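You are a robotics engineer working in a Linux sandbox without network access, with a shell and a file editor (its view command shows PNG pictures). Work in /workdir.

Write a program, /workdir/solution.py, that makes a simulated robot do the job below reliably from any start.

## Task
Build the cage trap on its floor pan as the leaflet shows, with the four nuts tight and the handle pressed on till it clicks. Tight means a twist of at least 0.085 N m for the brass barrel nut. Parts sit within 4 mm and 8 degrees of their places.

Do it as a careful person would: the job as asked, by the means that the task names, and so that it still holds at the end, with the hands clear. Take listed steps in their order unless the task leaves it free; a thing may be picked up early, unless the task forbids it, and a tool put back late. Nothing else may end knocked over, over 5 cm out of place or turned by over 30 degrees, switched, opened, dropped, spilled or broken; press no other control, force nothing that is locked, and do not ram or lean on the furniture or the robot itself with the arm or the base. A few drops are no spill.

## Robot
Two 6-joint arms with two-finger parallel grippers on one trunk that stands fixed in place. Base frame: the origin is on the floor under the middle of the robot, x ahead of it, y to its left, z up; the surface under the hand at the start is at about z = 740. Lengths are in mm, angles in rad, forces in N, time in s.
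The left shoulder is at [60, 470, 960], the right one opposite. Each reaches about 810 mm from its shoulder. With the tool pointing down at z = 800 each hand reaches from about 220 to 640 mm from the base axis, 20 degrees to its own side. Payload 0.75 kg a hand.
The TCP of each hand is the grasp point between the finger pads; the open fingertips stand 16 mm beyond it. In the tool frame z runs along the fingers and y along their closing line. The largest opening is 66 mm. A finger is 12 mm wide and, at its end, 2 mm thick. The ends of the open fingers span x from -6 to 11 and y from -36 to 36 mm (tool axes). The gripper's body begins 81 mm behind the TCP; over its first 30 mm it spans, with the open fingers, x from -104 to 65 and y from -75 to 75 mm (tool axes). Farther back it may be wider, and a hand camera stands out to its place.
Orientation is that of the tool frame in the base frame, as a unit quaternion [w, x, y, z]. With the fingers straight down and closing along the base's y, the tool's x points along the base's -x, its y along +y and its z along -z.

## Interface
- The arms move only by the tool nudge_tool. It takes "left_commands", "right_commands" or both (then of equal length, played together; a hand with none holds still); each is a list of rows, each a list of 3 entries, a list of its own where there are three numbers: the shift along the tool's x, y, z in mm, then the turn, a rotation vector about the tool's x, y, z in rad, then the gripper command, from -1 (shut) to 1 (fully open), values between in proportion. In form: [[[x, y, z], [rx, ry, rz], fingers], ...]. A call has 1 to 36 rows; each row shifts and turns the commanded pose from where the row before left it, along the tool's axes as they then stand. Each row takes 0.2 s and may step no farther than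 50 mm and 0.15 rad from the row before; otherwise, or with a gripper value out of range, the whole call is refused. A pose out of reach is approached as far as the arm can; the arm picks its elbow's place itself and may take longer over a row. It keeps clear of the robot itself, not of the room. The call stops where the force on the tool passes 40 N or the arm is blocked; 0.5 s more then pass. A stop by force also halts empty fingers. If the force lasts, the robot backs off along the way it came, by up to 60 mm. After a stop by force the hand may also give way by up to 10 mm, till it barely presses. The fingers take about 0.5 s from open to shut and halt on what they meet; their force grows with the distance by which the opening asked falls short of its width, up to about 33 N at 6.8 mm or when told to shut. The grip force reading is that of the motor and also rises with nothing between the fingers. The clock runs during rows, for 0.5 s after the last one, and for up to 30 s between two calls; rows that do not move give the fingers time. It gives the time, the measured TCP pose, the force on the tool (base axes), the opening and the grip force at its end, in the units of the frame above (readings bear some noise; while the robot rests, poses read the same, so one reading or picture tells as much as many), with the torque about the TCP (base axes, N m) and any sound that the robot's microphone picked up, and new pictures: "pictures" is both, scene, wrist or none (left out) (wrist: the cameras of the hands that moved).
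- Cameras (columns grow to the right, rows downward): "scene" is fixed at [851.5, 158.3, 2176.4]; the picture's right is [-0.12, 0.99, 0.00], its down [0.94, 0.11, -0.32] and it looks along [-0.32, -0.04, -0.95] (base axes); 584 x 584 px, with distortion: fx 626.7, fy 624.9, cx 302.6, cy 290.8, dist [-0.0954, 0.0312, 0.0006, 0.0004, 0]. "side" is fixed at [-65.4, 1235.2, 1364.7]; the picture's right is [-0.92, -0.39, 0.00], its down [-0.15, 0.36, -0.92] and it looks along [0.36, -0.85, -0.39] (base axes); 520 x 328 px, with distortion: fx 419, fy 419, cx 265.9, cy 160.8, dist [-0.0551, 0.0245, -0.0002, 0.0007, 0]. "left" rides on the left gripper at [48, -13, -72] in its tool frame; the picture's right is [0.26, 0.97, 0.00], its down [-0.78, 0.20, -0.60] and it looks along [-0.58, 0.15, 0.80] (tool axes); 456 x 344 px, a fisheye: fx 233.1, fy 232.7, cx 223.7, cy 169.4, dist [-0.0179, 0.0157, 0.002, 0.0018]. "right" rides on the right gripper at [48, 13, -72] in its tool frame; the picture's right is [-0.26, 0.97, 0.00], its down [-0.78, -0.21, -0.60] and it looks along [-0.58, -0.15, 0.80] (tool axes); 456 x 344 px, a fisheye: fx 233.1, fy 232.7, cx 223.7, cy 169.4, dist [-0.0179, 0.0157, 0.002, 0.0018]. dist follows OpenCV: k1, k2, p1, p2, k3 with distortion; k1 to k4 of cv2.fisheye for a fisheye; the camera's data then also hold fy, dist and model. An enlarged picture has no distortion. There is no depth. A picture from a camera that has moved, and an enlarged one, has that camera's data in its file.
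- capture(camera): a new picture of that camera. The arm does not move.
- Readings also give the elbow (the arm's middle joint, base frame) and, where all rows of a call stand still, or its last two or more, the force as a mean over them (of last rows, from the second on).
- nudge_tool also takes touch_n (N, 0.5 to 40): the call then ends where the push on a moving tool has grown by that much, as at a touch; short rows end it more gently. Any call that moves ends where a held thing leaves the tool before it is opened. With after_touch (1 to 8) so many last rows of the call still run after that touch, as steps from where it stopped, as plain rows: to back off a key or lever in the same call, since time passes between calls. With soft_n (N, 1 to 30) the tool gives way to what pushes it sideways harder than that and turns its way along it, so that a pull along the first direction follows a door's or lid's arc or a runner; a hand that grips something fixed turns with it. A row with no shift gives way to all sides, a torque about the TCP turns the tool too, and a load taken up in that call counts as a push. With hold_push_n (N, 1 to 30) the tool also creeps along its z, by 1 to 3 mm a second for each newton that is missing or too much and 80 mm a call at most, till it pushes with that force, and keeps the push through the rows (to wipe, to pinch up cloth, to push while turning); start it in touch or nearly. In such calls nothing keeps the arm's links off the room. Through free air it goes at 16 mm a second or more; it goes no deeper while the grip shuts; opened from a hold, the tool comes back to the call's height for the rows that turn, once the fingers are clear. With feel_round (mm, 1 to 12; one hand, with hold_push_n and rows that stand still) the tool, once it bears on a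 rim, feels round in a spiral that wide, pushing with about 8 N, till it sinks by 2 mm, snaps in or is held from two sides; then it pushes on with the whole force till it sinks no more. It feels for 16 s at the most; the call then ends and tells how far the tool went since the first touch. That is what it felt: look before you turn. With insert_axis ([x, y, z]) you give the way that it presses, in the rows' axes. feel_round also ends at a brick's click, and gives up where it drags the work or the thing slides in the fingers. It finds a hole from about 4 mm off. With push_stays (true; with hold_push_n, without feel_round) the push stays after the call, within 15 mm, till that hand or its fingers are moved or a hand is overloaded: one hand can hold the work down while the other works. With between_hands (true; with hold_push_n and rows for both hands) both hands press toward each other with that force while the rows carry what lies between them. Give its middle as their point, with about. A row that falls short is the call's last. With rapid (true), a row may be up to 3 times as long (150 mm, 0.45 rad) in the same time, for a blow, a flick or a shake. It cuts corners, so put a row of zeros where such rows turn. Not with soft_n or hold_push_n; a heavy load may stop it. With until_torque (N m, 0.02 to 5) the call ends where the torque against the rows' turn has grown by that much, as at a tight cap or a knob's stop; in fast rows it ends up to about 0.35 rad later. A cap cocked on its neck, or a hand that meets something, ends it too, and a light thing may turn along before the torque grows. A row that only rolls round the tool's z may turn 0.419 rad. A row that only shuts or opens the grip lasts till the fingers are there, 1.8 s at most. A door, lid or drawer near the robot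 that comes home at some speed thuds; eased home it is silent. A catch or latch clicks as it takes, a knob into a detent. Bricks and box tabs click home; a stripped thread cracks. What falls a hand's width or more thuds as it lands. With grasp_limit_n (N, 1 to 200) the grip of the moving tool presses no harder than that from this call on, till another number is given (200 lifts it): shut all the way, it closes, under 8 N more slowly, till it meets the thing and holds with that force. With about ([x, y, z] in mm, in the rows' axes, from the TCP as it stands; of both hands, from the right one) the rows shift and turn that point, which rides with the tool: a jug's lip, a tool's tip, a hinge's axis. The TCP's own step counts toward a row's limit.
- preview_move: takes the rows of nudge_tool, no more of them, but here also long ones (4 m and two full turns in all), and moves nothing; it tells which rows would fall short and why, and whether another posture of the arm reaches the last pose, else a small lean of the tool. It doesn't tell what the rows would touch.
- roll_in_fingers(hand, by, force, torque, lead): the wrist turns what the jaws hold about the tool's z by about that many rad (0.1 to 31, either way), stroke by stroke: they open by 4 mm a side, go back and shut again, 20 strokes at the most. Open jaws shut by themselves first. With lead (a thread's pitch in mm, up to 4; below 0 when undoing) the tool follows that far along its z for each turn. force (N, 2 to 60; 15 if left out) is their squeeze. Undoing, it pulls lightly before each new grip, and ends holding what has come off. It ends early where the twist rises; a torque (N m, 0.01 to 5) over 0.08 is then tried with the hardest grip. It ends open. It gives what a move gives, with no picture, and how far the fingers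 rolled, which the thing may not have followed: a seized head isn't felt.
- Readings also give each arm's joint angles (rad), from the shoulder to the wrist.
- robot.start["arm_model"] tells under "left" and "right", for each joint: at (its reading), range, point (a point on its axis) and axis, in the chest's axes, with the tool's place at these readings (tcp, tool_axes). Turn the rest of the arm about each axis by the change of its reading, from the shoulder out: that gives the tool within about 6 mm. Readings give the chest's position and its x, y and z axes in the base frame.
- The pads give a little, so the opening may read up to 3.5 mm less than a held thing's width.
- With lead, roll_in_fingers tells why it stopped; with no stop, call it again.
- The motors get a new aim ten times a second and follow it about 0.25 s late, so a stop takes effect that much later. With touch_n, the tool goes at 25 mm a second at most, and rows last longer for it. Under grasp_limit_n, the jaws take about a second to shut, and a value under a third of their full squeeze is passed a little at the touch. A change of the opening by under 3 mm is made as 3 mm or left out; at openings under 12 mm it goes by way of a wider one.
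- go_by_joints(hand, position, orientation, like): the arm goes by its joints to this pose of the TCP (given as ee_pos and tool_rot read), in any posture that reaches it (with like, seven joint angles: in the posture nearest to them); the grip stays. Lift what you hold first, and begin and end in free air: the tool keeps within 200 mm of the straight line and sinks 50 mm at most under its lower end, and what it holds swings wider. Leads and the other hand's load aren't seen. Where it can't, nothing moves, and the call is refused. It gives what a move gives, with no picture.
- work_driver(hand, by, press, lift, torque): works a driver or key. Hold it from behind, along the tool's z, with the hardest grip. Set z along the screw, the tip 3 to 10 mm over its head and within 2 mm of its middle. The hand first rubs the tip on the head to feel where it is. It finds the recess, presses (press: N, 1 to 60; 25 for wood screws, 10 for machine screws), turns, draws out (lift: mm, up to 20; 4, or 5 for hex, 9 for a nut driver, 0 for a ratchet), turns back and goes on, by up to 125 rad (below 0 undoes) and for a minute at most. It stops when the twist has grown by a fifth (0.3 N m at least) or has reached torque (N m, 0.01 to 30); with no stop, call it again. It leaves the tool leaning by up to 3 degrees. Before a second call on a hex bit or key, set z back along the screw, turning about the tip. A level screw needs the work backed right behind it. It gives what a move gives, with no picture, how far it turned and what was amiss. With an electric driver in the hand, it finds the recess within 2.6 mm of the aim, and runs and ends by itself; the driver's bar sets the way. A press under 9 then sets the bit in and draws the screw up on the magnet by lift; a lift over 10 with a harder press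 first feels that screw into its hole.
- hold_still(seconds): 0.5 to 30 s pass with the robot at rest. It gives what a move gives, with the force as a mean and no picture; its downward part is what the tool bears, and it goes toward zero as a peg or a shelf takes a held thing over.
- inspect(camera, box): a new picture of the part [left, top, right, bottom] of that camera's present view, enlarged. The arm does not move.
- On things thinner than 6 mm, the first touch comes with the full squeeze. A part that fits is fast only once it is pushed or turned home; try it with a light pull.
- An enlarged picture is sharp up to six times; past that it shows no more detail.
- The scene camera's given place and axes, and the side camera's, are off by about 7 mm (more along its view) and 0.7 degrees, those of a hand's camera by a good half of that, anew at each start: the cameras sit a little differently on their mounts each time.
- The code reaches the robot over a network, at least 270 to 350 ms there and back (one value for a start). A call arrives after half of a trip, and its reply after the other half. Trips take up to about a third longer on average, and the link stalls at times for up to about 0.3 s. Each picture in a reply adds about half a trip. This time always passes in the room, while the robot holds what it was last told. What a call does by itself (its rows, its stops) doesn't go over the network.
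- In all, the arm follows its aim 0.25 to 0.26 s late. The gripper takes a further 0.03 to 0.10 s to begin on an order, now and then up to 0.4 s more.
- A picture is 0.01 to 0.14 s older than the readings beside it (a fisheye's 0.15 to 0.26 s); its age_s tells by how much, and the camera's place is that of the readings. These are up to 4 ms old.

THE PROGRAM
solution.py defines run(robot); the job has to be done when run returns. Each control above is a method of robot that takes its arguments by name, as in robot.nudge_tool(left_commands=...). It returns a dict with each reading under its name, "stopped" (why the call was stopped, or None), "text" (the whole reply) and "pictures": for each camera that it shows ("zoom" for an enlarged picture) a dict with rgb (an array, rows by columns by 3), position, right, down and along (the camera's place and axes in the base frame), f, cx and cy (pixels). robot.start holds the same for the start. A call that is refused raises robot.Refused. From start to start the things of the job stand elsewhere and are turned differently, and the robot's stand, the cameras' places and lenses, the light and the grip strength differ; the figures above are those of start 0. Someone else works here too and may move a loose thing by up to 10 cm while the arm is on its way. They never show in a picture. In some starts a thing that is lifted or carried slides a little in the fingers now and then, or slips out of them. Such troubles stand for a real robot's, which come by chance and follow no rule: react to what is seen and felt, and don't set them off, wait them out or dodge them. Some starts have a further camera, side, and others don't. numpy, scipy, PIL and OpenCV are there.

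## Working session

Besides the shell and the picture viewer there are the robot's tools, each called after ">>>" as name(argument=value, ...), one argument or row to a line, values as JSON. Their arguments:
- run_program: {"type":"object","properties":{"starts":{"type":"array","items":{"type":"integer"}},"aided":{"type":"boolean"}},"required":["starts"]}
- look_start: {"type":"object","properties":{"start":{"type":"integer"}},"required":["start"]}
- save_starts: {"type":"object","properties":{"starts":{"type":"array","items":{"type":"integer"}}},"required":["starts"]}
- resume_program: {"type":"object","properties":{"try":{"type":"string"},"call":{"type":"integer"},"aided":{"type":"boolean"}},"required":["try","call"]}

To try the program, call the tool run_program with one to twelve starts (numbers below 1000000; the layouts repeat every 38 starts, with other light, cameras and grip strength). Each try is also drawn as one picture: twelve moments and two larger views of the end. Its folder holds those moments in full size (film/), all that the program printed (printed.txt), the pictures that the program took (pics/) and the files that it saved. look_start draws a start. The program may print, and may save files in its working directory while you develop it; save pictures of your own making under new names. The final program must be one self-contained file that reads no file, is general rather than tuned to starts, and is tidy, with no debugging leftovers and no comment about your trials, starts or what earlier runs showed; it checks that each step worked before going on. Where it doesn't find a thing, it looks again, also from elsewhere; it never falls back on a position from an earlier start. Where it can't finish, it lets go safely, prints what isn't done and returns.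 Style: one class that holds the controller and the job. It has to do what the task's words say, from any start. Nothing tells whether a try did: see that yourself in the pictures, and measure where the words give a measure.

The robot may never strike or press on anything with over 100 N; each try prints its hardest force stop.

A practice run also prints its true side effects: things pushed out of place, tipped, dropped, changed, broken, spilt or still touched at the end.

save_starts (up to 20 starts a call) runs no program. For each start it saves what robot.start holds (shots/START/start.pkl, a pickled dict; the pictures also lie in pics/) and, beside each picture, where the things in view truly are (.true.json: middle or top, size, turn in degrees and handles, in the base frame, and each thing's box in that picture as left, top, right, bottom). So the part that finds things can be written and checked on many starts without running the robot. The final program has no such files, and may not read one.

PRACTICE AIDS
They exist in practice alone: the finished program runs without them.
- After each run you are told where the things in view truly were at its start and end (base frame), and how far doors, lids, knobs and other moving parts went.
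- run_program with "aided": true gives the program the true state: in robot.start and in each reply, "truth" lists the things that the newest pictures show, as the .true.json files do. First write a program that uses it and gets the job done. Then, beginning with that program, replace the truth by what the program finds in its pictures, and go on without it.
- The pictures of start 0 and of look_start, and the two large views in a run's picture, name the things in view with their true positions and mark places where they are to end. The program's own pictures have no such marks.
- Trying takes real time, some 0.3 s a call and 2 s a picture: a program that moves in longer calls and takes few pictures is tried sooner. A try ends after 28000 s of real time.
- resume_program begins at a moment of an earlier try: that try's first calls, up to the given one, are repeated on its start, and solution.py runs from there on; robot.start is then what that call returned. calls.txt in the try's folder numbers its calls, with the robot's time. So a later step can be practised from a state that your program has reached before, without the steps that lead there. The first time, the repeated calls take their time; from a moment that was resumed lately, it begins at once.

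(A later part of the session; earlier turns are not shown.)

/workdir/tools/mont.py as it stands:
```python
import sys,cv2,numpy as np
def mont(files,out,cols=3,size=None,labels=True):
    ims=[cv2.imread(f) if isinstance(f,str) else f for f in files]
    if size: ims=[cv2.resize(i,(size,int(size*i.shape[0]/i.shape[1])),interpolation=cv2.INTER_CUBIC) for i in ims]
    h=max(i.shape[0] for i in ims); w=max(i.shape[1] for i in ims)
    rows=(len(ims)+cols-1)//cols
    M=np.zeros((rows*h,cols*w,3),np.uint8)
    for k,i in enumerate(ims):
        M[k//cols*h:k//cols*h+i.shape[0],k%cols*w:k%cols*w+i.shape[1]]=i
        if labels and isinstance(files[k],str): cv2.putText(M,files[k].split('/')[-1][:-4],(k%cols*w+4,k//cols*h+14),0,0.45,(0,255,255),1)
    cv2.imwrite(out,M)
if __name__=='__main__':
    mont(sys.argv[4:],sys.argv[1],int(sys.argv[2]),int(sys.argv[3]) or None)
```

```bash
cd /workdir; ls runs; cat runs/004_start0/printed.txt; for d in runs/00[4-7]*; do head -1 $d/printed.txt; tail -1 $d/printed.txt; done
```

```text
002_start0
003_start1
004_start0
004_start1
004_start2
004_start3
/workdir/runs/004_start0 2 1798070522.7780297 True
['Refused', 'start']
zero wall 0.99 t 0.9 [355.5, 219.5, 1020.4] [-0.005, 0.002, 1.0, 0.005] [-0.1, -0.5, -0.1] [0.703, 0.11, 0.0, 1.567, 0.0, 1.48, 0.7] 66.0 None
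t: 0.9
left_ee_pos: [355.5, 219.5, 1020.4]
left_tool_rot: [-0.005, 0.002, 1.0, 0.005]
left_ft_force: [-0.1, -0.5, -0.1]
left_mean force: [-0.32, -0.41, 0.16]
left_wrist_torque: [-0.04, -0.05, 0.0]
left_opening: 66.0
left_finger_force: 0.0
left_joint angles: [0.703, 0.11, 0.0, 1.567, 0.0, 1.48, 0.7]
left_elbow: [130.0, 411.1, 1252.2]
right_ee_pos: [323.9, -139.4, 1043.0]
right_tool_rot: [-0.004, -0.002, 1.0, -0.005]
right_ft_force: [1.0, 2.3, 0.5]
right_mean force: [1.48, 2.05, 1.34]
right_wrist_torque: [-0.02, -0.01, 0.0]
right_opening: 66.0
right_finger_force: 0.1
right_joint angles: [0.897, 0.227, 0.0, 1.33, 0.002, 1.599, 0.892]
right_elbow: [138.0, -372.1, 1239.1]
left joints allow a turn about the tool's z of: [3.665, -2.269]
chest position: [-0.0, 0.0, 959.9]
chest axes: [[1.0, 0.0, 0.0], [0.0, 1.0, 0.0], [0.0, 0.0, 1.0]]
zero wall 0.90 t 1.9 [355.5, 219.5, 1020.4] [-0.005, 0.002, 1.0, 0.005] [-0.5, 0.4, -1.0] [0.703, 0.11, 0.0, 1.567, 0.0, 1.48, 0.7] 66.0 None
zero wall 1.49 t 3.7 [355.6, 219.4, 1020.5] [-0.005, 0.002, 1.0, 0.005] [-0.6, 0.0, -1.2] [0.703, 0.11, 0.0, 1.567, 0.0, 1.48, 0.7] 66.0 None
x+50 wall 1.79 t 5.5 [403.9, 219.3, 1020.9] [-0.004, 0.001, 1.0, 0.004] [-3.2, 2.4, -1.6] [0.63, 0.237, 0.0, 1.391, 0.0, 1.525, 0.628] 66.0 None
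zero wall 1.82 t 6.5 [404.1, 219.2, 1021.0] [-0.003, 0.001, 1.0, 0.003] [-3.0, 2.6, -1.1] [0.63, 0.237, 0.0, 1.389, 0.0, 1.525, 0.628] 66.0 None
zero wall 1.62 t 8.3 [404.3, 219.1, 1021.1] [-0.003, 0.001, 1.0, 0.003] [-1.9, 1.9, -0.6] [0.63, 0.237, 0.0, 1.389, 0.0, 1.525, 0.628] 66.0 None
x+1 wall 0.93 t 9.3 [404.5, 218.8, 1020.9] [-0.004, 0.001, 1.0, 0.003] [-3.1, 2.0, -1.2] [0.63, 0.239, 0.0, 1.386, 0.0, 1.527, 0.628] 66.0 None
x+1 wall 0.93 t 10.3 [405.6, 218.3, 1020.7] [-0.004, 0.002, 1.0, 0.003] [-3.2, 2.4, -1.1] [0.63, 0.244, 0.0, 1.381, 0.0, 1.529, 0.627] 66.0 None
x+1 wall 0.86 t 11.3 [406.4, 218.4, 1020.6] [-0.004, 0.002, 1.0, 0.003] [-3.2, 1.9, 0.1] [0.628, 0.246, 0.0, 1.379, -0.002, 1.529, 0.625] 66.0 None
x+1 wall 1.84 t 12.2 [407.4, 218.1, 1020.3] [-0.004, 0.002, 1.0, 0.003] [-2.6, 2.7, -2.0] [0.628, 0.25, 0.0, 1.374, -0.002, 1.529, 0.623] 66.0 None
x+1 wall 0.89 t 13.2 [408.6, 218.2, 1021.1] [-0.003, 0.002, 1.0, 0.003] [-3.1, 2.6, -1.7] [0.627, 0.251, 0.0, 1.368, -0.002, 1.532, 0.621] 66.0 None
x+1 wall 0.91 t 14.2 [409.7, 218.5, 1021.0] [-0.003, 0.002, 1.0, 0.003] [-2.1, 2.4, -1.7] [0.625, 0.255, 0.0, 1.365, -0.002, 1.532, 0.62] 66.0 None
x+1 wall 0.90 t 15.2 [410.5, 218.6, 1020.9] [-0.003, 0.002, 1.0, 0.003] [-3.6, 2.0, -1.2] [0.623, 0.257, 0.0, 1.361, -0.002, 1.534, 0.618] 66.0 None
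x+1 wall 0.98 t 16.2 [411.6, 218.7, 1021.0] [-0.003, 0.002, 1.0, 0.003] [-2.6, 1.6, -0.9] [0.621, 0.26, 0.0, 1.358, -0.002, 1.534, 0.618] 66.0 None
x-1 wall 0.86 t 17.2 [411.7, 218.7, 1021.0] [-0.003, 0.002, 1.0, 0.003] [-1.5, 0.6, -0.4] [0.621, 0.26, 0.0, 1.358, -0.002, 1.534, 0.618] 66.0 None
x-1 wall 1.85 t 18.2 [411.7, 218.7, 1021.0] [-0.003, 0.002, 1.0, 0.003] [-0.5, 0.1, -0.5] [0.621, 0.26, 0.0, 1.358, -0.002, 1.534, 0.616] 66.0 None
x-1 wall 0.87 t 19.2 [411.7, 218.8, 1021.0] [-0.003, 0.002, 1.0, 0.003] [1.0, -0.8, 0.4] [0.621, 0.26, 0.0, 1.358, -0.002, 1.534, 0.616] 66.0 None
x-1 wall 0.91 t 20.2 [411.1, 219.2, 1019.9] [-0.005, 0.002, 1.0, 0.004] [1.5, -1.2, 1.2] [0.621, 0.26, 0.0, 1.361, -0.002, 1.534, 0.618] 66.0 None
x-1 wall 0.95 t 21.2 [410.4, 219.5, 1018.9] [-0.006, 0.002, 1.0, 0.005] [1.5, -1.6, 0.6] [0.621, 0.26, 0.0, 1.365, -0.002, 1.534, 0.618] 66.0 None
x-1 wall 0.91 t 22.2 [409.1, 219.0, 1017.8] [-0.008, 0.001, 1.0, 0.006] [2.7, -2.2, 1.0] [0.623, 0.26, 0.0, 1.368, -0.002, 1.534, 0.621] 66.0 None
x-1 wall 0.90 t 23.2 [408.6, 219.5, 1016.4] [-0.009, 0.001, 1.0, 0.007] [3.5, -2.1, 0.4] [0.625, 0.26, 0.0, 1.374, -0.002, 1.532, 0.621] 66.0 None
x-1 wall 1.83 t 24.3 [407.3, 218.9, 1015.2] [-0.01, 0.001, 1.0, 0.008] [2.2, -1.7, 1.5] [0.627, 0.258, 0.0, 1.377, -0.002, 1.531, 0.623] 66.0 None
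x-1 wall 0.86 t 25.3 [406.9, 219.2, 1014.2] [-0.011, 0.001, 1.0, 0.009] [3.7, -2.9, 1.0] [0.627, 0.258, 0.0, 1.382, -0.002, 1.529, 0.623] 66.0 None
x-1 wall 0.89 t 26.3 [405.9, 218.9, 1013.5] [-0.012, 0.001, 1.0, 0.01] [2.6, -2.7, 1.2] [0.628, 0.258, 0.0, 1.384, -0.002, 1.529, 0.627] 66.0 None
x-1 wall 0.94 t 27.3 [404.5, 219.5, 1013.1] [-0.012, 0.001, 1.0, 0.01] [3.5, -2.9, 0.8] [0.63, 0.255, 0.0, 1.391, -0.002, 1.527, 0.627] 66.0 None
x-1 wall 0.85 t 28.3 [404.1, 219.1, 1013.8] [-0.012, 0.001, 1.0, 0.01] [2.9, -2.1, 0.8] [0.632, 0.253, 0.0, 1.393, -0.002, 1.527, 0.628] 66.0 None
y+1 wall 4.36 t 29.3 [403.7, 219.4, 1013.4] [-0.012, 0.001, 1.0, 0.01] [2.9, -2.6, 0.8] [0.632, 0.251, 0.0, 1.395, -0.002, 1.527, 0.628] 66.0 None
y+1 wall 0.96 t 30.3 [402.7, 219.8, 1014.0] [-0.012, 0.001, 1.0, 0.01] [3.6, -3.0, 1.5] [0.632, 0.248, 0.0, 1.398, -0.002, 1.525, 0.628] 66.0 None
y+1 wall 0.95 t 31.3 [402.3, 220.1, 1013.6] [-0.012, 0.001, 1.0, 0.01] [3.7, -2.8, 0.8] [0.632, 0.246, 0.0, 1.401, -0.002, 1.525, 0.628] 66.0 None
y+1 wall 0.93 t 32.3 [402.2, 220.6, 1013.0] [-0.012, 0.002, 1.0, 0.01] [2.5, -3.4, 0.8] [0.63, 0.244, 0.0, 1.405, -0.002, 1.524, 0.627] 66.0 None
y+1 wall 0.92 t 33.3 [402.2, 221.5, 1013.1] [-0.012, 0.002, 1.0, 0.01] [4.0, -3.8, 1.2] [0.63, 0.243, 0.0, 1.408, -0.002, 1.522, 0.625] 66.0 None
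y+1 wall 0.97 t 34.3 [401.8, 222.4, 1013.4] [-0.012, 0.002, 1.0, 0.01] [4.0, -3.3, 1.0] [0.628, 0.241, 0.0, 1.41, -0.002, 1.522, 0.623] 66.0 None
y+1 wall 3.10 t 35.3 [401.6, 224.1, 1013.2] [-0.012, 0.002, 1.0, 0.01] [3.6, -3.4, 0.8] [0.625, 0.237, 0.0, 1.417, -0.002, 1.52, 0.621] 66.0 None
y+1 wall 1.00 t 36.3 [401.4, 224.7, 1013.4] [-0.012, 0.002, 1.0, 0.01] [3.3, -2.5, 0.6] [0.625, 0.234, 0.0, 1.419, -0.002, 1.518, 0.62] 66.0 None
y+1 wall 0.98 t 37.3 [402.2, 226.5, 1013.6] [-0.012, 0.002, 1.0, 0.01] [3.1, -2.8, 0.7] [0.62, 0.232, 0.0, 1.421, -0.002, 1.518, 0.616] 66.0 None
y+1 wall 0.95 t 38.3 [402.0, 227.0, 1013.9] [-0.012, 0.002, 1.0, 0.01] [3.6, -3.2, 1.6] [0.62, 0.23, 0.0, 1.422, -0.002, 1.518, 0.616] 66.0 None
y-1 wall 0.97 t 39.3 [401.9, 227.0, 1014.0] [-0.012, 0.002, 1.0, 0.01] [2.8, -2.2, 0.0] [0.62, 0.23, 0.0, 1.422, -0.002, 1.518, 0.616] 66.0 None
y-1 wall 1.03 t 40.3 [401.7, 227.0, 1014.2] [-0.012, 0.002, 1.0, 0.01] [2.4, -1.0, -0.6] [0.62, 0.23, 0.0, 1.422, -0.002, 1.518, 0.616] 66.0 None
y-1 wall 2.54 t 41.3 [401.7, 227.0, 1014.4] [-0.012, 0.002, 1.0, 0.01] [1.2, 0.4, -0.7] [0.62, 0.23, 0.0, 1.422, -0.002, 1.518, 0.616] 66.0 None
y-1 wall 0.96 t 42.3 [401.6, 226.7, 1014.7] [-0.01, 0.001, 1.0, 0.009] [-0.7, 1.3, -0.2] [0.62, 0.229, 0.0, 1.422, -0.002, 1.518, 0.618] 66.0 None
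y-1 wall 0.96 t 43.3 [401.9, 226.0, 1015.2] [-0.01, 0.001, 1.0, 0.009] [-0.7, 0.2, -1.2] [0.621, 0.229, 0.0, 1.421, -0.002, 1.518, 0.618] 66.0 None
y-1 wall 0.93 t 44.3 [401.5, 224.6, 1016.3] [-0.009, 0.001, 1.0, 0.008] [-1.3, 0.1, -1.2] [0.623, 0.229, 0.0, 1.417, -0.002, 1.518, 0.621] 66.0 None
y-1 wall 0.97 t 45.3 [401.2, 223.8, 1016.7] [-0.008, 0.001, 1.0, 0.007] [-1.2, 0.0, -0.8] [0.627, 0.229, 0.0, 1.415, -0.002, 1.52, 0.623] 66.0 None
y-1 wall 0.95 t 46.3 [401.4, 223.2, 1017.7] [-0.007, 0.001, 1.0, 0.007] [-1.7, 0.8, -1.3] [0.627, 0.229, 0.0, 1.414, -0.002, 1.52, 0.623] 66.0 None
y-1 wall 2.40 t 47.3 [401.8, 221.9, 1018.8] [-0.005, 0.001, 1.0, 0.005] [-1.8, 2.6, -2.4] [0.628, 0.229, 0.0, 1.408, -0.002, 1.52, 0.627] 66.0 None
y-1 wall 0.93 t 48.3 [401.2, 221.1, 1019.4] [-0.005, 0.001, 1.0, 0.005] [-2.1, 2.5, -1.6] [0.632, 0.229, 0.0, 1.407, -0.002, 1.52, 0.628] 66.0 None
y-1 wall 0.96 t 49.3 [401.8, 219.6, 1020.9] [-0.004, 0.001, 1.0, 0.004] [-2.6, 1.8, -2.0] [0.634, 0.23, 0.0, 1.401, -0.002, 1.522, 0.63] 66.0 None
y-1 wall 0.96 t 50.3 [401.3, 218.9, 1021.0] [-0.004, 0.001, 1.0, 0.004] [-1.9, 1.4, -0.8] [0.635, 0.23, 0.0, 1.4, -0.002, 1.522, 0.632] 66.0 None
z+1 wall 0.98 t 51.2 [401.5, 218.8, 1022.1] [-0.004, 0.001, 1.0, 0.004] [-2.7, 2.6, -1.7] [0.635, 0.23, 0.0, 1.395, -0.002, 1.527, 0.632] 66.0 None
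z+1 wall 0.99 t 52.2 [401.2, 219.0, 1022.2] [-0.004, 0.001, 1.0, 0.004] [-0.7, 1.1, -1.1] [0.635, 0.23, 0.0, 1.395, -0.002, 1.529, 0.632] 66.0 None
z+1 wall 2.30 t 53.2 [401.5, 218.5, 1024.1] [-0.004, 0.001, 1.0, 0.004] [-1.3, 2.7, -2.2] [0.635, 0.23, 0.0, 1.388, -0.002, 1.534, 0.632] 66.0 None
z+1 wall 0.92 t 54.2 [401.5, 218.5, 1024.6] [-0.004, 0.001, 1.0, 0.004] [-2.9, 2.5, -1.4] [0.635, 0.232, 0.0, 1.386, -0.002, 1.536, 0.632] 66.0 None
z+1 wall 0.93 t 55.2 [401.6, 218.6, 1025.0] [-0.004, 0.001, 1.0, 0.004] [-2.5, 1.9, -1.1] [0.635, 0.232, 0.0, 1.384, -0.002, 1.538, 0.632] 66.0 None
z+1 wall 1.00 t 56.2 [401.5, 218.5, 1025.9] [-0.004, 0.001, 1.0, 0.004] [-2.4, 3.2, -0.9] [0.635, 0.232, 0.0, 1.381, -0.002, 1.541, 0.632] 66.0 None
z+1 wall 1.06 t 57.2 [401.6, 218.6, 1026.7] [-0.004, 0.001, 1.0, 0.005] [-3.1, 1.5, -1.6] [0.635, 0.232, 0.0, 1.379, -0.002, 1.545, 0.632] 66.0 None
z+1 wall 0.93 t 58.2 [401.2, 218.9, 1027.3] [-0.005, 0.001, 1.0, 0.005] [-1.7, 1.5, -1.5] [0.635, 0.232, 0.0, 1.375, -0.002, 1.548, 0.632] 66.0 None
z+1 wall 2.22 t 59.2 [401.2, 218.9, 1027.8] [-0.005, 0.001, 1.0, 0.005] [-3.3, 2.0, -1.0] [0.635, 0.232, 0.0, 1.374, -0.002, 1.55, 0.632] 66.0 None
z+1 wall 0.95 t 60.2 [401.6, 218.5, 1029.3] [-0.005, 0.001, 1.0, 0.005] [-2.5, 1.8, -1.5] [0.635, 0.232, 0.0, 1.37, -0.002, 1.555, 0.632] 66.0 None
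z-1 wall 0.93 t 61.2 [401.6, 218.4, 1029.4] [-0.005, 0.001, 1.0, 0.005] [-1.9, 0.4, -0.4] [0.635, 0.232, 0.0, 1.368, -0.002, 1.555, 0.632] 66.0 None
z-1 wall 0.97 t 62.2 [401.7, 218.3, 1029.4] [-0.005, 0.001, 1.0, 0.005] [-1.7, -0.2, 0.4] [0.635, 0.232, 0.0, 1.368, -0.002, 1.555, 0.632] 66.0 None
z-1 wall 0.97 t 63.2 [401.9, 218.1, 1029.4] [-0.004, 0.002, 1.0, 0.005] [-0.1, -0.1, -0.3] [0.635, 0.232, 0.0, 1.368, -0.002, 1.553, 0.632] 66.0 None
z-1 wall 0.95 t 64.2 [402.2, 217.9, 1029.4] [-0.003, 0.002, 1.0, 0.004] [0.5, 0.8, 0.1] [0.635, 0.232, 0.0, 1.368, -0.002, 1.552, 0.632] 66.0 None
z-1 wall 2.12 t 65.2 [402.2, 217.7, 1027.8] [-0.003, 0.002, 1.0, 0.004] [1.6, -1.4, 1.5] [0.637, 0.234, 0.0, 1.374, -0.002, 1.546, 0.632] 66.0 None
z-1 wall 0.98 t 66.2 [402.3, 217.6, 1027.3] [-0.003, 0.002, 1.0, 0.004] [0.5, -0.4, 2.2] [0.637, 0.234, 0.0, 1.375, -0.002, 1.543, 0.632] 66.0 None
z-1 wall 1.01 t 67.2 [402.0, 217.6, 1025.7] [-0.003, 0.002, 1.0, 0.003] [0.7, -1.3, 0.9] [0.637, 0.234, 0.0, 1.379, -0.002, 1.539, 0.632] 66.0 None
z-1 wall 0.94 t 68.2 [402.1, 217.6, 1025.4] [-0.003, 0.002, 1.0, 0.003] [0.6, -1.3, 1.4] [0.637, 0.234, 0.0, 1.381, -0.002, 1.538, 0.632] 66.0 None
z-1 wall 0.95 t 69.2 [402.3, 217.4, 1024.5] [-0.003, 0.002, 1.0, 0.003] [0.6, -0.4, 2.5] [0.637, 0.234, 0.0, 1.384, -0.002, 1.534, 0.632] 66.0 None
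z-1 wall 0.97 t 70.2 [402.2, 217.5, 1023.5] [-0.003, 0.002, 1.0, 0.003] [0.6, -0.2, 0.6] [0.637, 0.234, 0.0, 1.388, -0.002, 1.531, 0.632] 66.0 None
z-1 wall 2.02 t 71.2 [402.2, 217.6, 1022.3] [-0.003, 0.002, 1.0, 0.003] [0.6, -0.3, 0.7] [0.637, 0.234, 0.0, 1.391, -0.002, 1.527, 0.632] 66.0 None
z-1 wall 1.03 t 72.2 [402.2, 217.4, 1021.3] [-0.003, 0.002, 1.0, 0.003] [0.5, -0.7, 2.1] [0.637, 0.234, 0.0, 1.395, -0.002, 1.524, 0.632] 66.0 None
long wall 7.01 t 80.2 [401.5, 218.1, 1052.3] [-0.005, 0.002, 1.0, 0.005] [-2.3, 2.4, -2.1] [0.637, 0.234, 0.0, 1.29, -0.002, 1.634, 0.634] 66.0 None
hold wall 9.35 t 91.0 [401.5, 217.8, 1053.1] [-0.004, 0.002, 1.0, 0.005] [-0.1, 0.4, -0.4] [0.637, 0.236, 0.0, 1.285, -0.002, 1.635, 0.634] 66.0 None
cap 2.3489785194396973 taken
cap 1.7118940353393555 taken
insp 1.731391191482544 0.46 times; it has an f, cx and cy of its own {'position': array([ 354.1,  203.9, 1125.9]), 'right': array([-0.2547,  0.967 ,  0.0131]), 'down': array([0.7817, 0.1979, 0.5914]), 'along': array([ 0.5693,  0.1609, -0.8062]), 'f': 106.3, 'cx': 227.8, 'cy': 227.8, 'age_s': 0.202, 'rgb': (456, 456, 3)}
insp 1.7058806419372559 1.41 times; it has an f, cx and cy of its own {'position': array([ 354.1,  203.9, 1125.9]), 'right': array([-0.2547,  0.967 ,  0.0131]), 'down': array([0.7817, 0.1979, 0.5914]), 'along': array([ 0.5693,  0.1609, -0.8062]), 'f': 327.9, 'cx': 218.1, 'cy': 221.9, 'age_s': 0.209, 'rgb': (456, 456, 3)}
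insp 1.4122929573059082 7.30 times; it has an f, cx and cy of its own {'position': array([ 354.1,  203.9, 1126. ]), 'right': array([-0.2547,  0.967 ,  0.0131]), 'down': array([0.7817, 0.1979, 0.5914]), 'along': array([ 0.5693,  0.1609, -0.8062]), 'f': 1701.1, 'cx': 180.8, 'cy': 223.5, 'age_s': 0.182, 'rgb': (456, 456, 3)}
insp 1.5967729091644287 1.64 times; it has an f, cx and cy of its own {'position': array([ 354.1,  203.9, 1126. ]), 'right': array([-0.2547,  0.967 ,  0.0131]), 'down': array([0.7817, 0.1979, 0.5914]), 'along': array([ 0.5693,  0.1609, -0.8062]), 'f': 381.4, 'cx': 580.8, 'cy': 211.7, 'age_s': 0.189, 'rgb': (456, 456, 3)}
prev 0.6142399311065674 {'stopped': None, 'text': 'left hand would fall short: row 2, 3, 4 (row 2: the arm is stretched; short by 79.0 mm and 0.0 rad; no clear posture reaches the last pose from here)', 'left hand would fall short': 'row 2, 3, 4 (row 2: the arm is stretched; short by 79.0 mm and 0.0 rad; no clear posture reaches the last pose from here)', 'pictures': {}}
shut wall 2.51 t 95.2 [401.3, 217.7, 1053.6] [-0.005, 0.002, 1.0, 0.005] [-2.1, 1.1, -2.0] [0.637, 0.236, 0.0, 1.283, -0.002, 1.637, 0.634] 0.0 None
half wall 2.61 t 96.6 [401.0, 216.8, 1053.9] [-0.006, 0.002, 1.0, 0.003] [-1.6, 1.9, -0.5] [0.637, 0.236, 0.0, 1.283, 0.003, 1.637, 0.632] 33.0 None
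q wall 2.58 t 97.9 [401.4, 217.2, 1053.9] [-0.005, 0.002, 1.0, 0.004] [-0.3, -0.4, -0.1] [0.637, 0.236, 0.0, 1.283, 0.0, 1.637, 0.632] 16.0 None
gbj wall 1.98 t 99.4 [399.9, 249.7, 988.5] [-0.015, 0.001, 1.0, 0.01] [2.8, -2.6, -0.2] [0.574, 0.197, 0.0, 1.555, 0.0, 1.426, 0.572] 16.0 None
zero wall 1.23 t 100.8 [399.8, 249.7, 988.4] [-0.014, 0.001, 1.0, 0.009] [2.2, -2.0, -0.2] [0.574, 0.195, 0.0, 1.559, 0.002, 1.421, 0.571] 66.0 None
zero wall 1.61 t 102.6 [399.7, 249.7, 988.6] [-0.013, 0.001, 1.0, 0.008] [1.8, -2.1, -0.6] [0.574, 0.194, 0.0, 1.56, 0.002, 1.421, 0.571] 66.0 None
1798070648.053135
/workdir/runs/004_start0 2 1798070522.7780297 True
1798070648.053135
/workdir/runs/004_start1 2 1798070520.6926491 True
1798070668.51095
/workdir/runs/004_start2 2 1798070523.4361346 True
1798070659.5732071
/workdir/runs/004_start3 2 1798070522.1032336 True
1798070648.03755
```

```bash
cd /workdir; cat > solution.py <<'E'
import time, pickle, numpy as np, cv2
def proj(c,P):
    R=np.array([c['right'],c['down'],c['along']]); X=(np.atleast_2d(P)-c['position'])@R.T
    x=X[:,0]/X[:,2]; y=X[:,1]/X[:,2]; k=c['dist']; r2=x*x+y*y; s=1+k[0]*r2+k[1]*r2*r2
    return np.c_[c['f']*(x*s+2*k[2]*x*y+k[3]*(r2+2*x*x))+c['cx'], c['fy']*(y*s+k[2]*(r2+2*y*y)+2*k[3]*x*y)+c['cy']]
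def run(robot):
    t0=time.time()
    tr=robot.start['truth']
    things=tr if isinstance(tr,list) else tr['things']
    roof=[t for t in things if 'roof' in t['name']][0]['centre']
    o=np.array([roof[0]-515,roof[1]+240,0.])
    robot.go_by_joints(hand='left',position=[230,690,1050],orientation=[0,0,1,0])
    robot.go_by_joints(hand='right',position=[230,-690,1050],orientation=[0,0,1,0])
    out={'o':o,'truth':things,'pics':{}}
    pts={'pan1':(480,130,790),'pan2':(480,-30,790),'pan3':(480,50,770),'tre':(325,182,775),'post1':(388,-174,820),'post2':(388,-298,820),'roof1':(515,-170,780),'roof2':(515,-310,780),'shut':(365,320,825),'end':(365,420,808),'long1':(520,300,808),'long2':(520,420,808)}
    pts={k:np.array(v)+o for k,v in pts.items()}
    for t in things:
        for w in ('cup','lever','nut'):
            if w in t['name']: pts[w]=np.array(t['centre'])
    for cam in ('scene','side'):
        if cam not in robot.start['pictures']: continue
        r=robot.capture(camera=cam); c=r['pictures'][cam]; out['pics'][cam]=c; out['truth_'+cam]=r.get('truth')
        H,W=c['rgb'].shape[:2]
        for k,P in pts.items():
            u,v=proj(c,P)[0]; w=W/12; h=H/12
            u=np.clip(u,w,W-w);v=np.clip(v,h,H-h)
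            r=robot.inspect(camera=cam,box=[u-w,v-h,u+w,v+h]); out['pics'][cam+'_'+k]=r['pictures']['zoom']; out['truth_'+cam+'_'+k]=r.get('truth')
    pickle.dump(out,open('geo.pkl','wb'))
    print(t0,time.time())
E
python3 tools/mont.py v/a.png 3 600 $(ls runs/004_start0/pics/*.png | grep -v 000_ | grep -v scene)
```

```text
(no output)
```

>>> run_program(
  starts=[1,2,4,6,8,10,11,19],
  aided=true,
)

```text
start 1: the program ran to its end; ended at 25 s after 34 calls; force stops 0; side effects: none; picture: runs/005_start1/film.png
truly, at the start (base frame, mm): yellow treadle middle [375.0, 232.0, 778.0], turned -90.0 degrees; orange bait cup middle [300.0, 121.0, 760.0], turned -56.0 degrees; grooved corner post middle [438.0, -93.0, 810.0], turned -90.0 degrees; grooved corner post middle [438.0, -155.0, 810.0], turned -90.0 degrees; grooved corner post middle [438.0, -217.0, 810.0], turned -90.0 degrees; grooved corner post middle [438.0, -279.0, 810.0], turned -90.0 degrees; long green side panel middle [605.0, 410.0, 808.0], turned -90.0 degrees; long green side panel middle [540.0, 410.0, 808.0], turned -90.0 degrees; green end panel middle [415.0, 495.0, 808.0], turned 0.0 degrees; low grey bait guard middle [415.0, 425.0, 789.0], turned 0.0 degrees; red drop shutter middle [415.0, 352.0, 825.0], turned 0.0 degrees; trap roof middle [565.0, -190.0, 786.0], turned -90.0 degrees; blue trigger lever middle [638.0, 128.0, 766.0], turned -26.0 degrees; brass barrel nut middle [313.0, -39.0, 748.0], turned 142.0 degrees; brass barrel nut middle [371.0, -194.0, 766.0], turned 165.0 degrees; brass barrel nut middle [475.0, -158.0, 766.0], turned 40.0 degrees
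truly, at the end (base frame, mm): yellow treadle middle [375.0, 232.0, 778.0], turned -90.0 degrees; orange bait cup middle [300.0, 121.0, 760.0], turned -56.0 degrees; grooved corner post middle [438.0, -93.0, 810.0], turned -90.0 degrees; grooved corner post middle [438.0, -155.0, 810.0], turned -90.0 degrees; grooved corner post middle [438.0, -217.0, 810.0], turned -90.0 degrees; grooved corner post middle [438.0, -279.0, 810.0], turned -90.0 degrees; long green side panel middle [605.0, 410.0, 808.0], turned -90.0 degrees; long green side panel middle [540.0, 410.0, 808.0], turned -90.0 degrees; green end panel middle [415.0, 495.0, 808.0], turned 0.0 degrees; low grey bait guard middle [415.0, 425.0, 789.0], turned 0.0 degrees; red drop shutter middle [415.0, 352.0, 825.0], turned 0.0 degrees; trap roof middle [565.0, -190.0, 786.0], turned -90.0 degrees; blue trigger lever middle [638.0, 128.0, 766.0], turned -26.0 degrees; brass barrel nut middle [313.0, -39.0, 748.0], turned 142.0 degrees; brass barrel nut middle [371.0, -194.0, 766.0], turned 165.0 degrees; brass barrel nut middle [475.0, -158.0, 766.0], turned 40.0 degrees
1798070846.7957323 1798070918.5734189

start 2: the program ran to its end; ended at 23 s after 34 calls; force stops 0; side effects: none; picture: runs/005_start2/film.png
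truly, at the start (base frame, mm): yellow treadle middle [425.0, 32.0, 778.0], turned -90.0 degrees; orange bait cup middle [444.0, -166.0, 771.0], turned 119.0 degrees; grooved corner post middle [488.0, -293.0, 810.0], turned -90.0 degrees; grooved corner post middle [488.0, -355.0, 810.0], turned -90.0 degrees; grooved corner post middle [488.0, -417.0, 810.0], turned -90.0 degrees; grooved corner post middle [488.0, -479.0, 810.0], turned -90.0 degrees; long green side panel middle [655.0, 210.0, 808.0], turned -90.0 degrees; long green side panel middle [590.0, 210.0, 808.0], turned -90.0 degrees; green end panel middle [465.0, 295.0, 808.0], turned 0.0 degrees; low grey bait guard middle [465.0, 225.0, 789.0], turned 0.0 degrees; red drop shutter middle [465.0, 152.0, 825.0], turned 0.0 degrees; trap roof middle [615.0, -390.0, 786.0], turned -90.0 degrees; blue trigger lever middle [387.0, -305.0, 766.0], turned -157.0 degrees; brass barrel nut middle [377.0, -216.0, 766.0], turned -17.0 degrees; brass barrel nut middle [444.0, -396.0, 766.0], turned 103.0 degrees; brass barrel nut middle [408.0, -501.0, 766.0], turned 108.0 degrees
truly, at the end (base frame, mm): yellow treadle middle [425.0, 32.0, 778.0], turned -90.0 degrees; orange bait cup middle [444.0, -166.0, 771.0], turned 119.0 degrees; grooved corner post middle [488.0, -293.0, 810.0], turned -90.0 degrees; grooved corner post middle [488.0, -355.0, 810.0], turned -90.0 degrees; grooved corner post middle [488.0, -417.0, 810.0], turned -90.0 degrees; grooved corner post middle [488.0, -479.0, 810.0], turned -90.0 degrees; long green side panel middle [655.0, 210.0, 808.0], turned -90.0 degrees; long green side panel middle [590.0, 210.0, 808.0], turned -90.0 degrees; green end panel middle [465.0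, 295.0, 808.0], turned 0.0 degrees; low grey bait guard middle [465.0, 225.0, 789.0], turned 0.0 degrees; red drop shutter middle [465.0, 152.0, 825.0], turned 0.0 degrees; trap roof middle [615.0, -390.0, 786.0], turned -90.0 degrees; blue trigger lever middle [387.0, -305.0, 766.0], turned -157.0 degrees; brass barrel nut middle [377.0, -216.0, 766.0], turned -17.0 degrees; brass barrel nut middle [444.0, -396.0, 766.0], turned 103.0 degrees; brass barrel nut middle [408.0, -501.0, 766.0], turned 108.0 degrees
1798070788.3939822 1798070883.2505512

start 4: the program ran to its end; ended at 24 s after 34 calls; force stops 0; side effects: none; picture: runs/005_start4/film.png
truly, at the start (base frame, mm): yellow treadle middle [325.0, 233.0, 778.0], turned -90.0 degrees; orange bait cup middle [291.0, 151.0, 771.0], turned 16.0 degrees; grooved corner post middle [388.0, -93.0, 810.0], turned -90.0 degrees; grooved corner post middle [388.0, -155.0, 810.0], turned -90.0 degrees; grooved corner post middle [388.0, -217.0, 810.0], turned -90.0 degrees; grooved corner post middle [388.0, -279.0, 810.0], turned -90.0 degrees; long green side panel middle [555.0, 410.0, 808.0], turned -90.0 degrees; long green side panel middle [490.0, 410.0, 808.0], turned -90.0 degrees; green end panel middle [365.0, 495.0, 808.0], turned 0.0 degrees; low grey bait guard middle [365.0, 425.0, 789.0], turned 0.0 degrees; red drop shutter middle [365.0, 352.0, 825.0], turned 0.0 degrees; trap roof middle [515.0, -190.0, 786.0], turned -90.0 degrees; blue trigger lever middle [251.0, -33.0, 745.0], turned 88.0 degrees; brass barrel nut middle [263.0, 44.0, 748.0], turned -144.0 degrees; brass barrel nut middle [320.0, -176.0, 766.0], turned 159.0 degrees; brass barrel nut middle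 [400.0, -317.0, 766.0], turned 7.0 degrees
truly, at the end (base frame, mm): yellow treadle middle [325.0, 233.0, 778.0], turned -90.0 degrees; orange bait cup middle [291.0, 151.0, 771.0], turned 16.0 degrees; grooved corner post middle [388.0, -93.0, 810.0], turned -90.0 degrees; grooved corner post middle [388.0, -155.0, 810.0], turned -90.0 degrees; grooved corner post middle [388.0, -217.0, 810.0], turned -90.0 degrees; grooved corner post middle [388.0, -279.0, 810.0], turned -90.0 degrees; long green side panel middle [555.0, 410.0, 808.0], turned -90.0 degrees; long green side panel middle [490.0, 410.0, 808.0], turned -90.0 degrees; green end panel middle [365.0, 495.0, 808.0], turned 0.0 degrees; low grey bait guard middle [365.0, 425.0, 789.0], turned 0.0 degrees; red drop shutter middle [365.0, 352.0, 825.0], turned 0.0 degrees; trap roof middle [515.0, -190.0, 786.0], turned -90.0 degrees; blue trigger lever middle [251.0, -33.0, 745.0], turned 88.0 degrees; brass barrel nut middle [263.0, 44.0, 748.0], turned -144.0 degrees; brass barrel nut middle [320.0, -176.0, 766.0], turned 159.0 degrees; brass barrel nut middle [400.0, -317.0, 766.0], turned 7.0 degrees
1798070787.03951 1798070864.8907135

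start 6: the program ran to its end; ended at 22 s after 34 calls; force stops 0; side effects: none; picture: runs/005_start6/film.png
truly, at the start (base frame, mm): yellow treadle middle [375.0, 182.0, 778.0], turned -90.0 degrees; orange bait cup middle [329.0, 26.0, 771.0], turned 85.0 degrees; grooved corner post middle [438.0, -143.0, 810.0], turned -90.0 degrees; grooved corner post middle [438.0, -205.0, 810.0], turned -90.0 degrees; grooved corner post middle [438.0, -267.0, 810.0], turned -90.0 degrees; grooved corner post middle [438.0, -329.0, 810.0], turned -90.0 degrees; long green side panel middle [605.0, 360.0, 808.0], turned -90.0 degrees; long green side panel middle [540.0, 360.0, 808.0], turned -90.0 degrees; green end panel middle [415.0, 445.0, 808.0], turned 0.0 degrees; low grey bait guard middle [415.0, 375.0, 789.0], turned 0.0 degrees; red drop shutter middle [415.0, 302.0, 825.0], turned 0.0 degrees; trap roof middle [565.0, -240.0, 786.0], turned -90.0 degrees; blue trigger lever middle [402.0, 74.0, 766.0], turned 39.0 degrees; brass barrel nut middle [343.0, -143.0, 766.0], turned 48.0 degrees; brass barrel nut middle [359.0, -266.0, 766.0], turned 180.0 degrees; brass barrel nut middle [477.0, -350.0, 766.0], turned 14.0 degrees
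truly, at the end (base frame, mm): yellow treadle middle [375.0, 182.0, 778.0], turned -90.0 degrees; orange bait cup middle [329.0, 26.0, 771.0], turned 85.0 degrees; grooved corner post middle [438.0, -143.0, 810.0], turned -90.0 degrees; grooved corner post middle [438.0, -205.0, 810.0], turned -90.0 degrees; grooved corner post middle [438.0, -267.0, 810.0], turned -90.0 degrees; grooved corner post middle [438.0, -329.0, 810.0], turned -90.0 degrees; long green side panel middle [605.0, 360.0, 808.0], turned -90.0 degrees; long green side panel middle [540.0, 360.0, 808.0], turned -90.0 degrees; green end panel middle [415.0, 445.0, 808.0], turned 0.0 degrees; low grey bait guard middle [415.0, 375.0, 789.0], turned 0.0 degrees; red drop shutter middle [415.0, 302.0, 825.0], turned 0.0 degrees; trap roof middle [565.0, -240.0, 786.0], turned -90.0 degrees; blue trigger lever middle [402.0, 74.0, 766.0], turned 39.0 degrees; brass barrel nut middle [343.0, -143.0, 766.0], turned 48.0 degrees; brass barrel nut middle [359.0, -266.0, 766.0], turned 180.0 degrees; brass barrel nut middle [477.0, -350.0, 766.0], turned 14.0 degrees
1798070783.9641137 1798070864.457342

start 8: the program ran to its end; ended at 22 s after 34 calls; force stops 0; side effects: none; picture: runs/005_start8/film.png
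truly, at the start (base frame, mm): yellow treadle middle [325.0, 133.0, 778.0], turned -90.0 degrees; orange bait cup middle [284.0, 10.0, 771.0], turned -26.0 degrees; grooved corner post middle [388.0, -193.0, 810.0], turned -90.0 degrees; grooved corner post middle [388.0, -255.0, 810.0], turned -90.0 degrees; grooved corner post middle [388.0, -317.0, 810.0], turned -90.0 degrees; grooved corner post middle [388.0, -379.0, 810.0], turned -90.0 degrees; long green side panel middle [555.0, 310.0, 808.0], turned -90.0 degrees; long green side panel middle [490.0, 310.0, 808.0], turned -90.0 degrees; green end panel middle [365.0, 395.0, 808.0], turned 0.0 degrees; low grey bait guard middle [365.0, 325.0, 789.0], turned 0.0 degrees; red drop shutter middle [365.0, 252.0, 825.0], turned 0.0 degrees; trap roof middle [515.0, -290.0, 786.0], turned -90.0 degrees; blue trigger lever middle [581.0, 19.0, 766.0], turned 86.0 degrees; brass barrel nut middle [345.0, -6.0, 766.0], turned 41.0 degrees; brass barrel nut middle [430.0, -251.0, 766.0], turned 115.0 degrees; brass barrel nut middle [302.0, -283.0, 766.0], turned -29.0 degrees
truly, at the end (base frame, mm): yellow treadle middle [325.0, 133.0, 778.0], turned -90.0 degrees; orange bait cup middle [284.0, 10.0, 771.0], turned -26.0 degrees; grooved corner post middle [388.0, -193.0, 810.0], turned -90.0 degrees; grooved corner post middle [388.0, -255.0, 810.0], turned -90.0 degrees; grooved corner post middle [388.0, -317.0, 810.0], turned -90.0 degrees; grooved corner post middle [388.0, -379.0, 810.0], turned -90.0 degrees; long green side panel middle [555.0, 310.0, 808.0], turned -90.0 degrees; long green side panel middle [490.0, 310.0, 808.0], turned -90.0 degrees; green end panel middle [365.0, 395.0,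 808.0], turned 0.0 degrees; low grey bait guard middle [365.0, 325.0, 789.0], turned 0.0 degrees; red drop shutter middle [365.0, 252.0, 825.0], turned 0.0 degrees; trap roof middle [515.0, -290.0, 786.0], turned -90.0 degrees; blue trigger lever middle [581.0, 19.0, 766.0], turned 86.0 degrees; brass barrel nut middle [345.0, -6.0, 766.0], turned 41.0 degrees; brass barrel nut middle [430.0, -251.0, 766.0], turned 115.0 degrees; brass barrel nut middle [302.0, -283.0, 766.0], turned -29.0 degrees
1798070786.0976202 1798070868.5670416

start 10: the program ran to its end; ended at 22 s after 34 calls; force stops 0; side effects: none; picture: runs/005_start10/film.png
truly, at the start (base frame, mm): yellow treadle middle [375.0, 82.0, 778.0], turned -90.0 degrees; orange bait cup middle [398.0, -22.0, 771.0], turned 59.0 degrees; grooved corner post middle [438.0, -243.0, 810.0], turned -90.0 degrees; grooved corner post middle [438.0, -305.0, 810.0], turned -90.0 degrees; grooved corner post middle [438.0, -367.0, 810.0], turned -90.0 degrees; grooved corner post middle [438.0, -429.0, 810.0], turned -90.0 degrees; long green side panel middle [605.0, 260.0, 808.0], turned -90.0 degrees; long green side panel middle [540.0, 260.0, 808.0], turned -90.0 degrees; green end panel middle [415.0, 345.0, 808.0], turned 0.0 degrees; low grey bait guard middle [415.0, 275.0, 789.0], turned 0.0 degrees; red drop shutter middle [415.0, 202.0, 825.0], turned 0.0 degrees; trap roof middle [565.0, -340.0, 786.0], turned -90.0 degrees; blue trigger lever middle [293.0, -91.0, 745.0], turned -87.0 degrees; brass barrel nut middle [371.0, -177.0, 766.0], turned 126.0 degrees; brass barrel nut middle [405.0, -367.0, 766.0], turned -72.0 degrees; brass barrel nut middle [473.0,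 -463.0, 766.0], turned 80.0 degrees
truly, at the end (base frame, mm): yellow treadle middle [375.0, 82.0, 778.0], turned -90.0 degrees; orange bait cup middle [398.0, -22.0, 771.0], turned 59.0 degrees; grooved corner post middle [438.0, -243.0, 810.0], turned -90.0 degrees; grooved corner post middle [438.0, -305.0, 810.0], turned -90.0 degrees; grooved corner post middle [438.0, -367.0, 810.0], turned -90.0 degrees; grooved corner post middle [438.0, -429.0, 810.0], turned -90.0 degrees; long green side panel middle [605.0, 260.0, 808.0], turned -90.0 degrees; long green side panel middle [540.0, 260.0, 808.0], turned -90.0 degrees; green end panel middle [415.0, 345.0, 808.0], turned 0.0 degrees; low grey bait guard middle [415.0, 275.0, 789.0], turned 0.0 degrees; red drop shutter middle [415.0, 202.0, 825.0], turned 0.0 degrees; trap roof middle [565.0, -340.0, 786.0], turned -90.0 degrees; blue trigger lever middle [293.0, -91.0, 745.0], turned -87.0 degrees; brass barrel nut middle [371.0, -177.0, 766.0], turned 126.0 degrees; brass barrel nut middle [405.0, -367.0, 766.0], turned -72.0 degrees; brass barrel nut middle [473.0, -463.0, 766.0], turned 80.0 degrees
1798070849.049425 1798070915.7278054

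start 11: the program ran to its end; ended at 23 s after 34 calls; force stops 0; side effects: none; picture: runs/005_start11/film.png
truly, at the start (base frame, mm): yellow treadle middle [375.0, 183.0, 778.0], turned -90.0 degrees; orange bait cup middle [341.0, 103.0, 771.0], turned 115.0 degrees; grooved corner post middle [438.0, -143.0, 810.0], turned -90.0 degrees; grooved corner post middle [438.0, -205.0, 810.0], turned -90.0 degrees; grooved corner post middle [438.0, -267.0, 810.0], turned -90.0 degrees; grooved corner post middle [438.0, -329.0, 810.0], turned -90.0 degrees; long green side panel middle [605.0, 360.0, 808.0], turned -90.0 degrees; long green side panel middle [540.0, 360.0, 808.0], turned -90.0 degrees; green end panel middle [415.0, 445.0, 808.0], turned 0.0 degrees; low grey bait guard middle [415.0, 375.0, 789.0], turned 0.0 degrees; red drop shutter middle [415.0, 302.0, 825.0], turned 0.0 degrees; trap roof middle [565.0, -240.0, 786.0], turned -90.0 degrees; blue trigger lever middle [390.0, -10.0, 766.0], turned 8.0 degrees; brass barrel nut middle [450.0, -103.0, 766.0], turned -172.0 degrees; brass barrel nut middle [467.0, -362.0, 766.0], turned -71.0 degrees; brass barrel nut middle [389.0, -239.0, 766.0], turned 25.0 degrees
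truly, at the end (base frame, mm): yellow treadle middle [375.0, 183.0, 778.0], turned -90.0 degrees; orange bait cup middle [341.0, 103.0, 771.0], turned 115.0 degrees; grooved corner post middle [438.0, -143.0, 810.0], turned -90.0 degrees; grooved corner post middle [438.0, -205.0, 810.0], turned -90.0 degrees; grooved corner post middle [438.0, -267.0, 810.0], turned -90.0 degrees; grooved corner post middle [438.0, -329.0, 810.0], turned -90.0 degrees; long green side panel middle [605.0, 360.0, 808.0], turned -90.0 degrees; long green side panel middle [540.0, 360.0, 808.0], turned -90.0 degrees; green end panel middle [415.0, 445.0, 808.0], turned 0.0 degrees; low grey bait guard middle [415.0, 375.0, 789.0], turned 0.0 degrees; red drop shutter middle [415.0, 302.0, 825.0], turned 0.0 degrees; trap roof middle [565.0, -240.0, 786.0], turned -90.0 degrees; blue trigger lever middle [390.0, -10.0, 766.0], turned 8.0 degrees; brass barrel nut middle [450.0, -103.0, 766.0], turned -172.0 degrees; brass barrel nut middle [467.0, -362.0, 766.0], turned -71.0 degrees; brass barrel nut middle [389.0, -239.0, 766.0], turned 25.0 degrees
1798070843.0674186 1798070917.479005

start 19: the program ran to its end; ended at 20 s after 34 calls; force stops 0; side effects: none; picture: runs/005_start19/film.png
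truly, at the start (base frame, mm): yellow treadle middle [375.0, 33.0, 778.0], turned -90.0 degrees; orange bait cup middle [374.0, -305.0, 771.0], turned 166.0 degrees; grooved corner post middle [438.0, -293.0, 810.0], turned -90.0 degrees; grooved corner post middle [438.0, -355.0, 810.0], turned -90.0 degrees; grooved corner post middle [438.0, -417.0, 810.0], turned -90.0 degrees; grooved corner post middle [438.0, -479.0, 810.0], turned -90.0 degrees; long green side panel middle [605.0, 210.0, 808.0], turned -90.0 degrees; long green side panel middle [540.0, 210.0, 808.0], turned -90.0 degrees; green end panel middle [415.0, 295.0, 808.0], turned 0.0 degrees; low grey bait guard middle [415.0, 225.0, 789.0], turned 0.0 degrees; red drop shutter middle [415.0, 152.0, 825.0], turned 0.0 degrees; trap roof middle [565.0, -390.0, 786.0], turned -90.0 degrees; blue trigger lever middle [307.0, -58.0, 748.0], turned 82.0 degrees; brass barrel nut middle [310.0, -413.0, 746.0], turned 104.0 degrees; brass barrel nut middle [395.0, -384.0, 766.0], turned -172.0 degrees; brass barrel nut middle [479.0, -351.0, 766.0], turned -61.0 degrees
truly, at the end (base frame, mm): yellow treadle middle [375.0, 33.0, 778.0], turned -90.0 degrees; orange bait cup middle [374.0, -305.0, 771.0], turned 166.0 degrees; grooved corner post middle [438.0, -293.0, 810.0], turned -90.0 degrees; grooved corner post middle [438.0, -355.0, 810.0], turned -90.0 degrees; grooved corner post middle [438.0, -417.0, 810.0], turned -90.0 degrees; grooved corner post middle [438.0, -479.0, 810.0], turned -90.0 degrees; long green side panel middle [605.0, 210.0, 808.0], turned -90.0 degrees; long green side panel middle [540.0, 210.0, 808.0], turned -90.0 degrees; green end panel middle [415.0,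 295.0, 808.0], turned 0.0 degrees; low grey bait guard middle [415.0, 225.0, 789.0], turned 0.0 degrees; red drop shutter middle [415.0, 152.0, 825.0], turned 0.0 degrees; trap roof middle [565.0, -390.0, 786.0], turned -90.0 degrees; blue trigger lever middle [307.0, -58.0, 748.0], turned 82.0 degrees; brass barrel nut middle [310.0, -413.0, 746.0], turned 104.0 degrees; brass barrel nut middle [395.0, -384.0, 766.0], turned -172.0 degrees; brass barrel nut middle [479.0, -351.0, 766.0], turned -61.0 degrees
1798070847.1931174 1798070918.2114663
```

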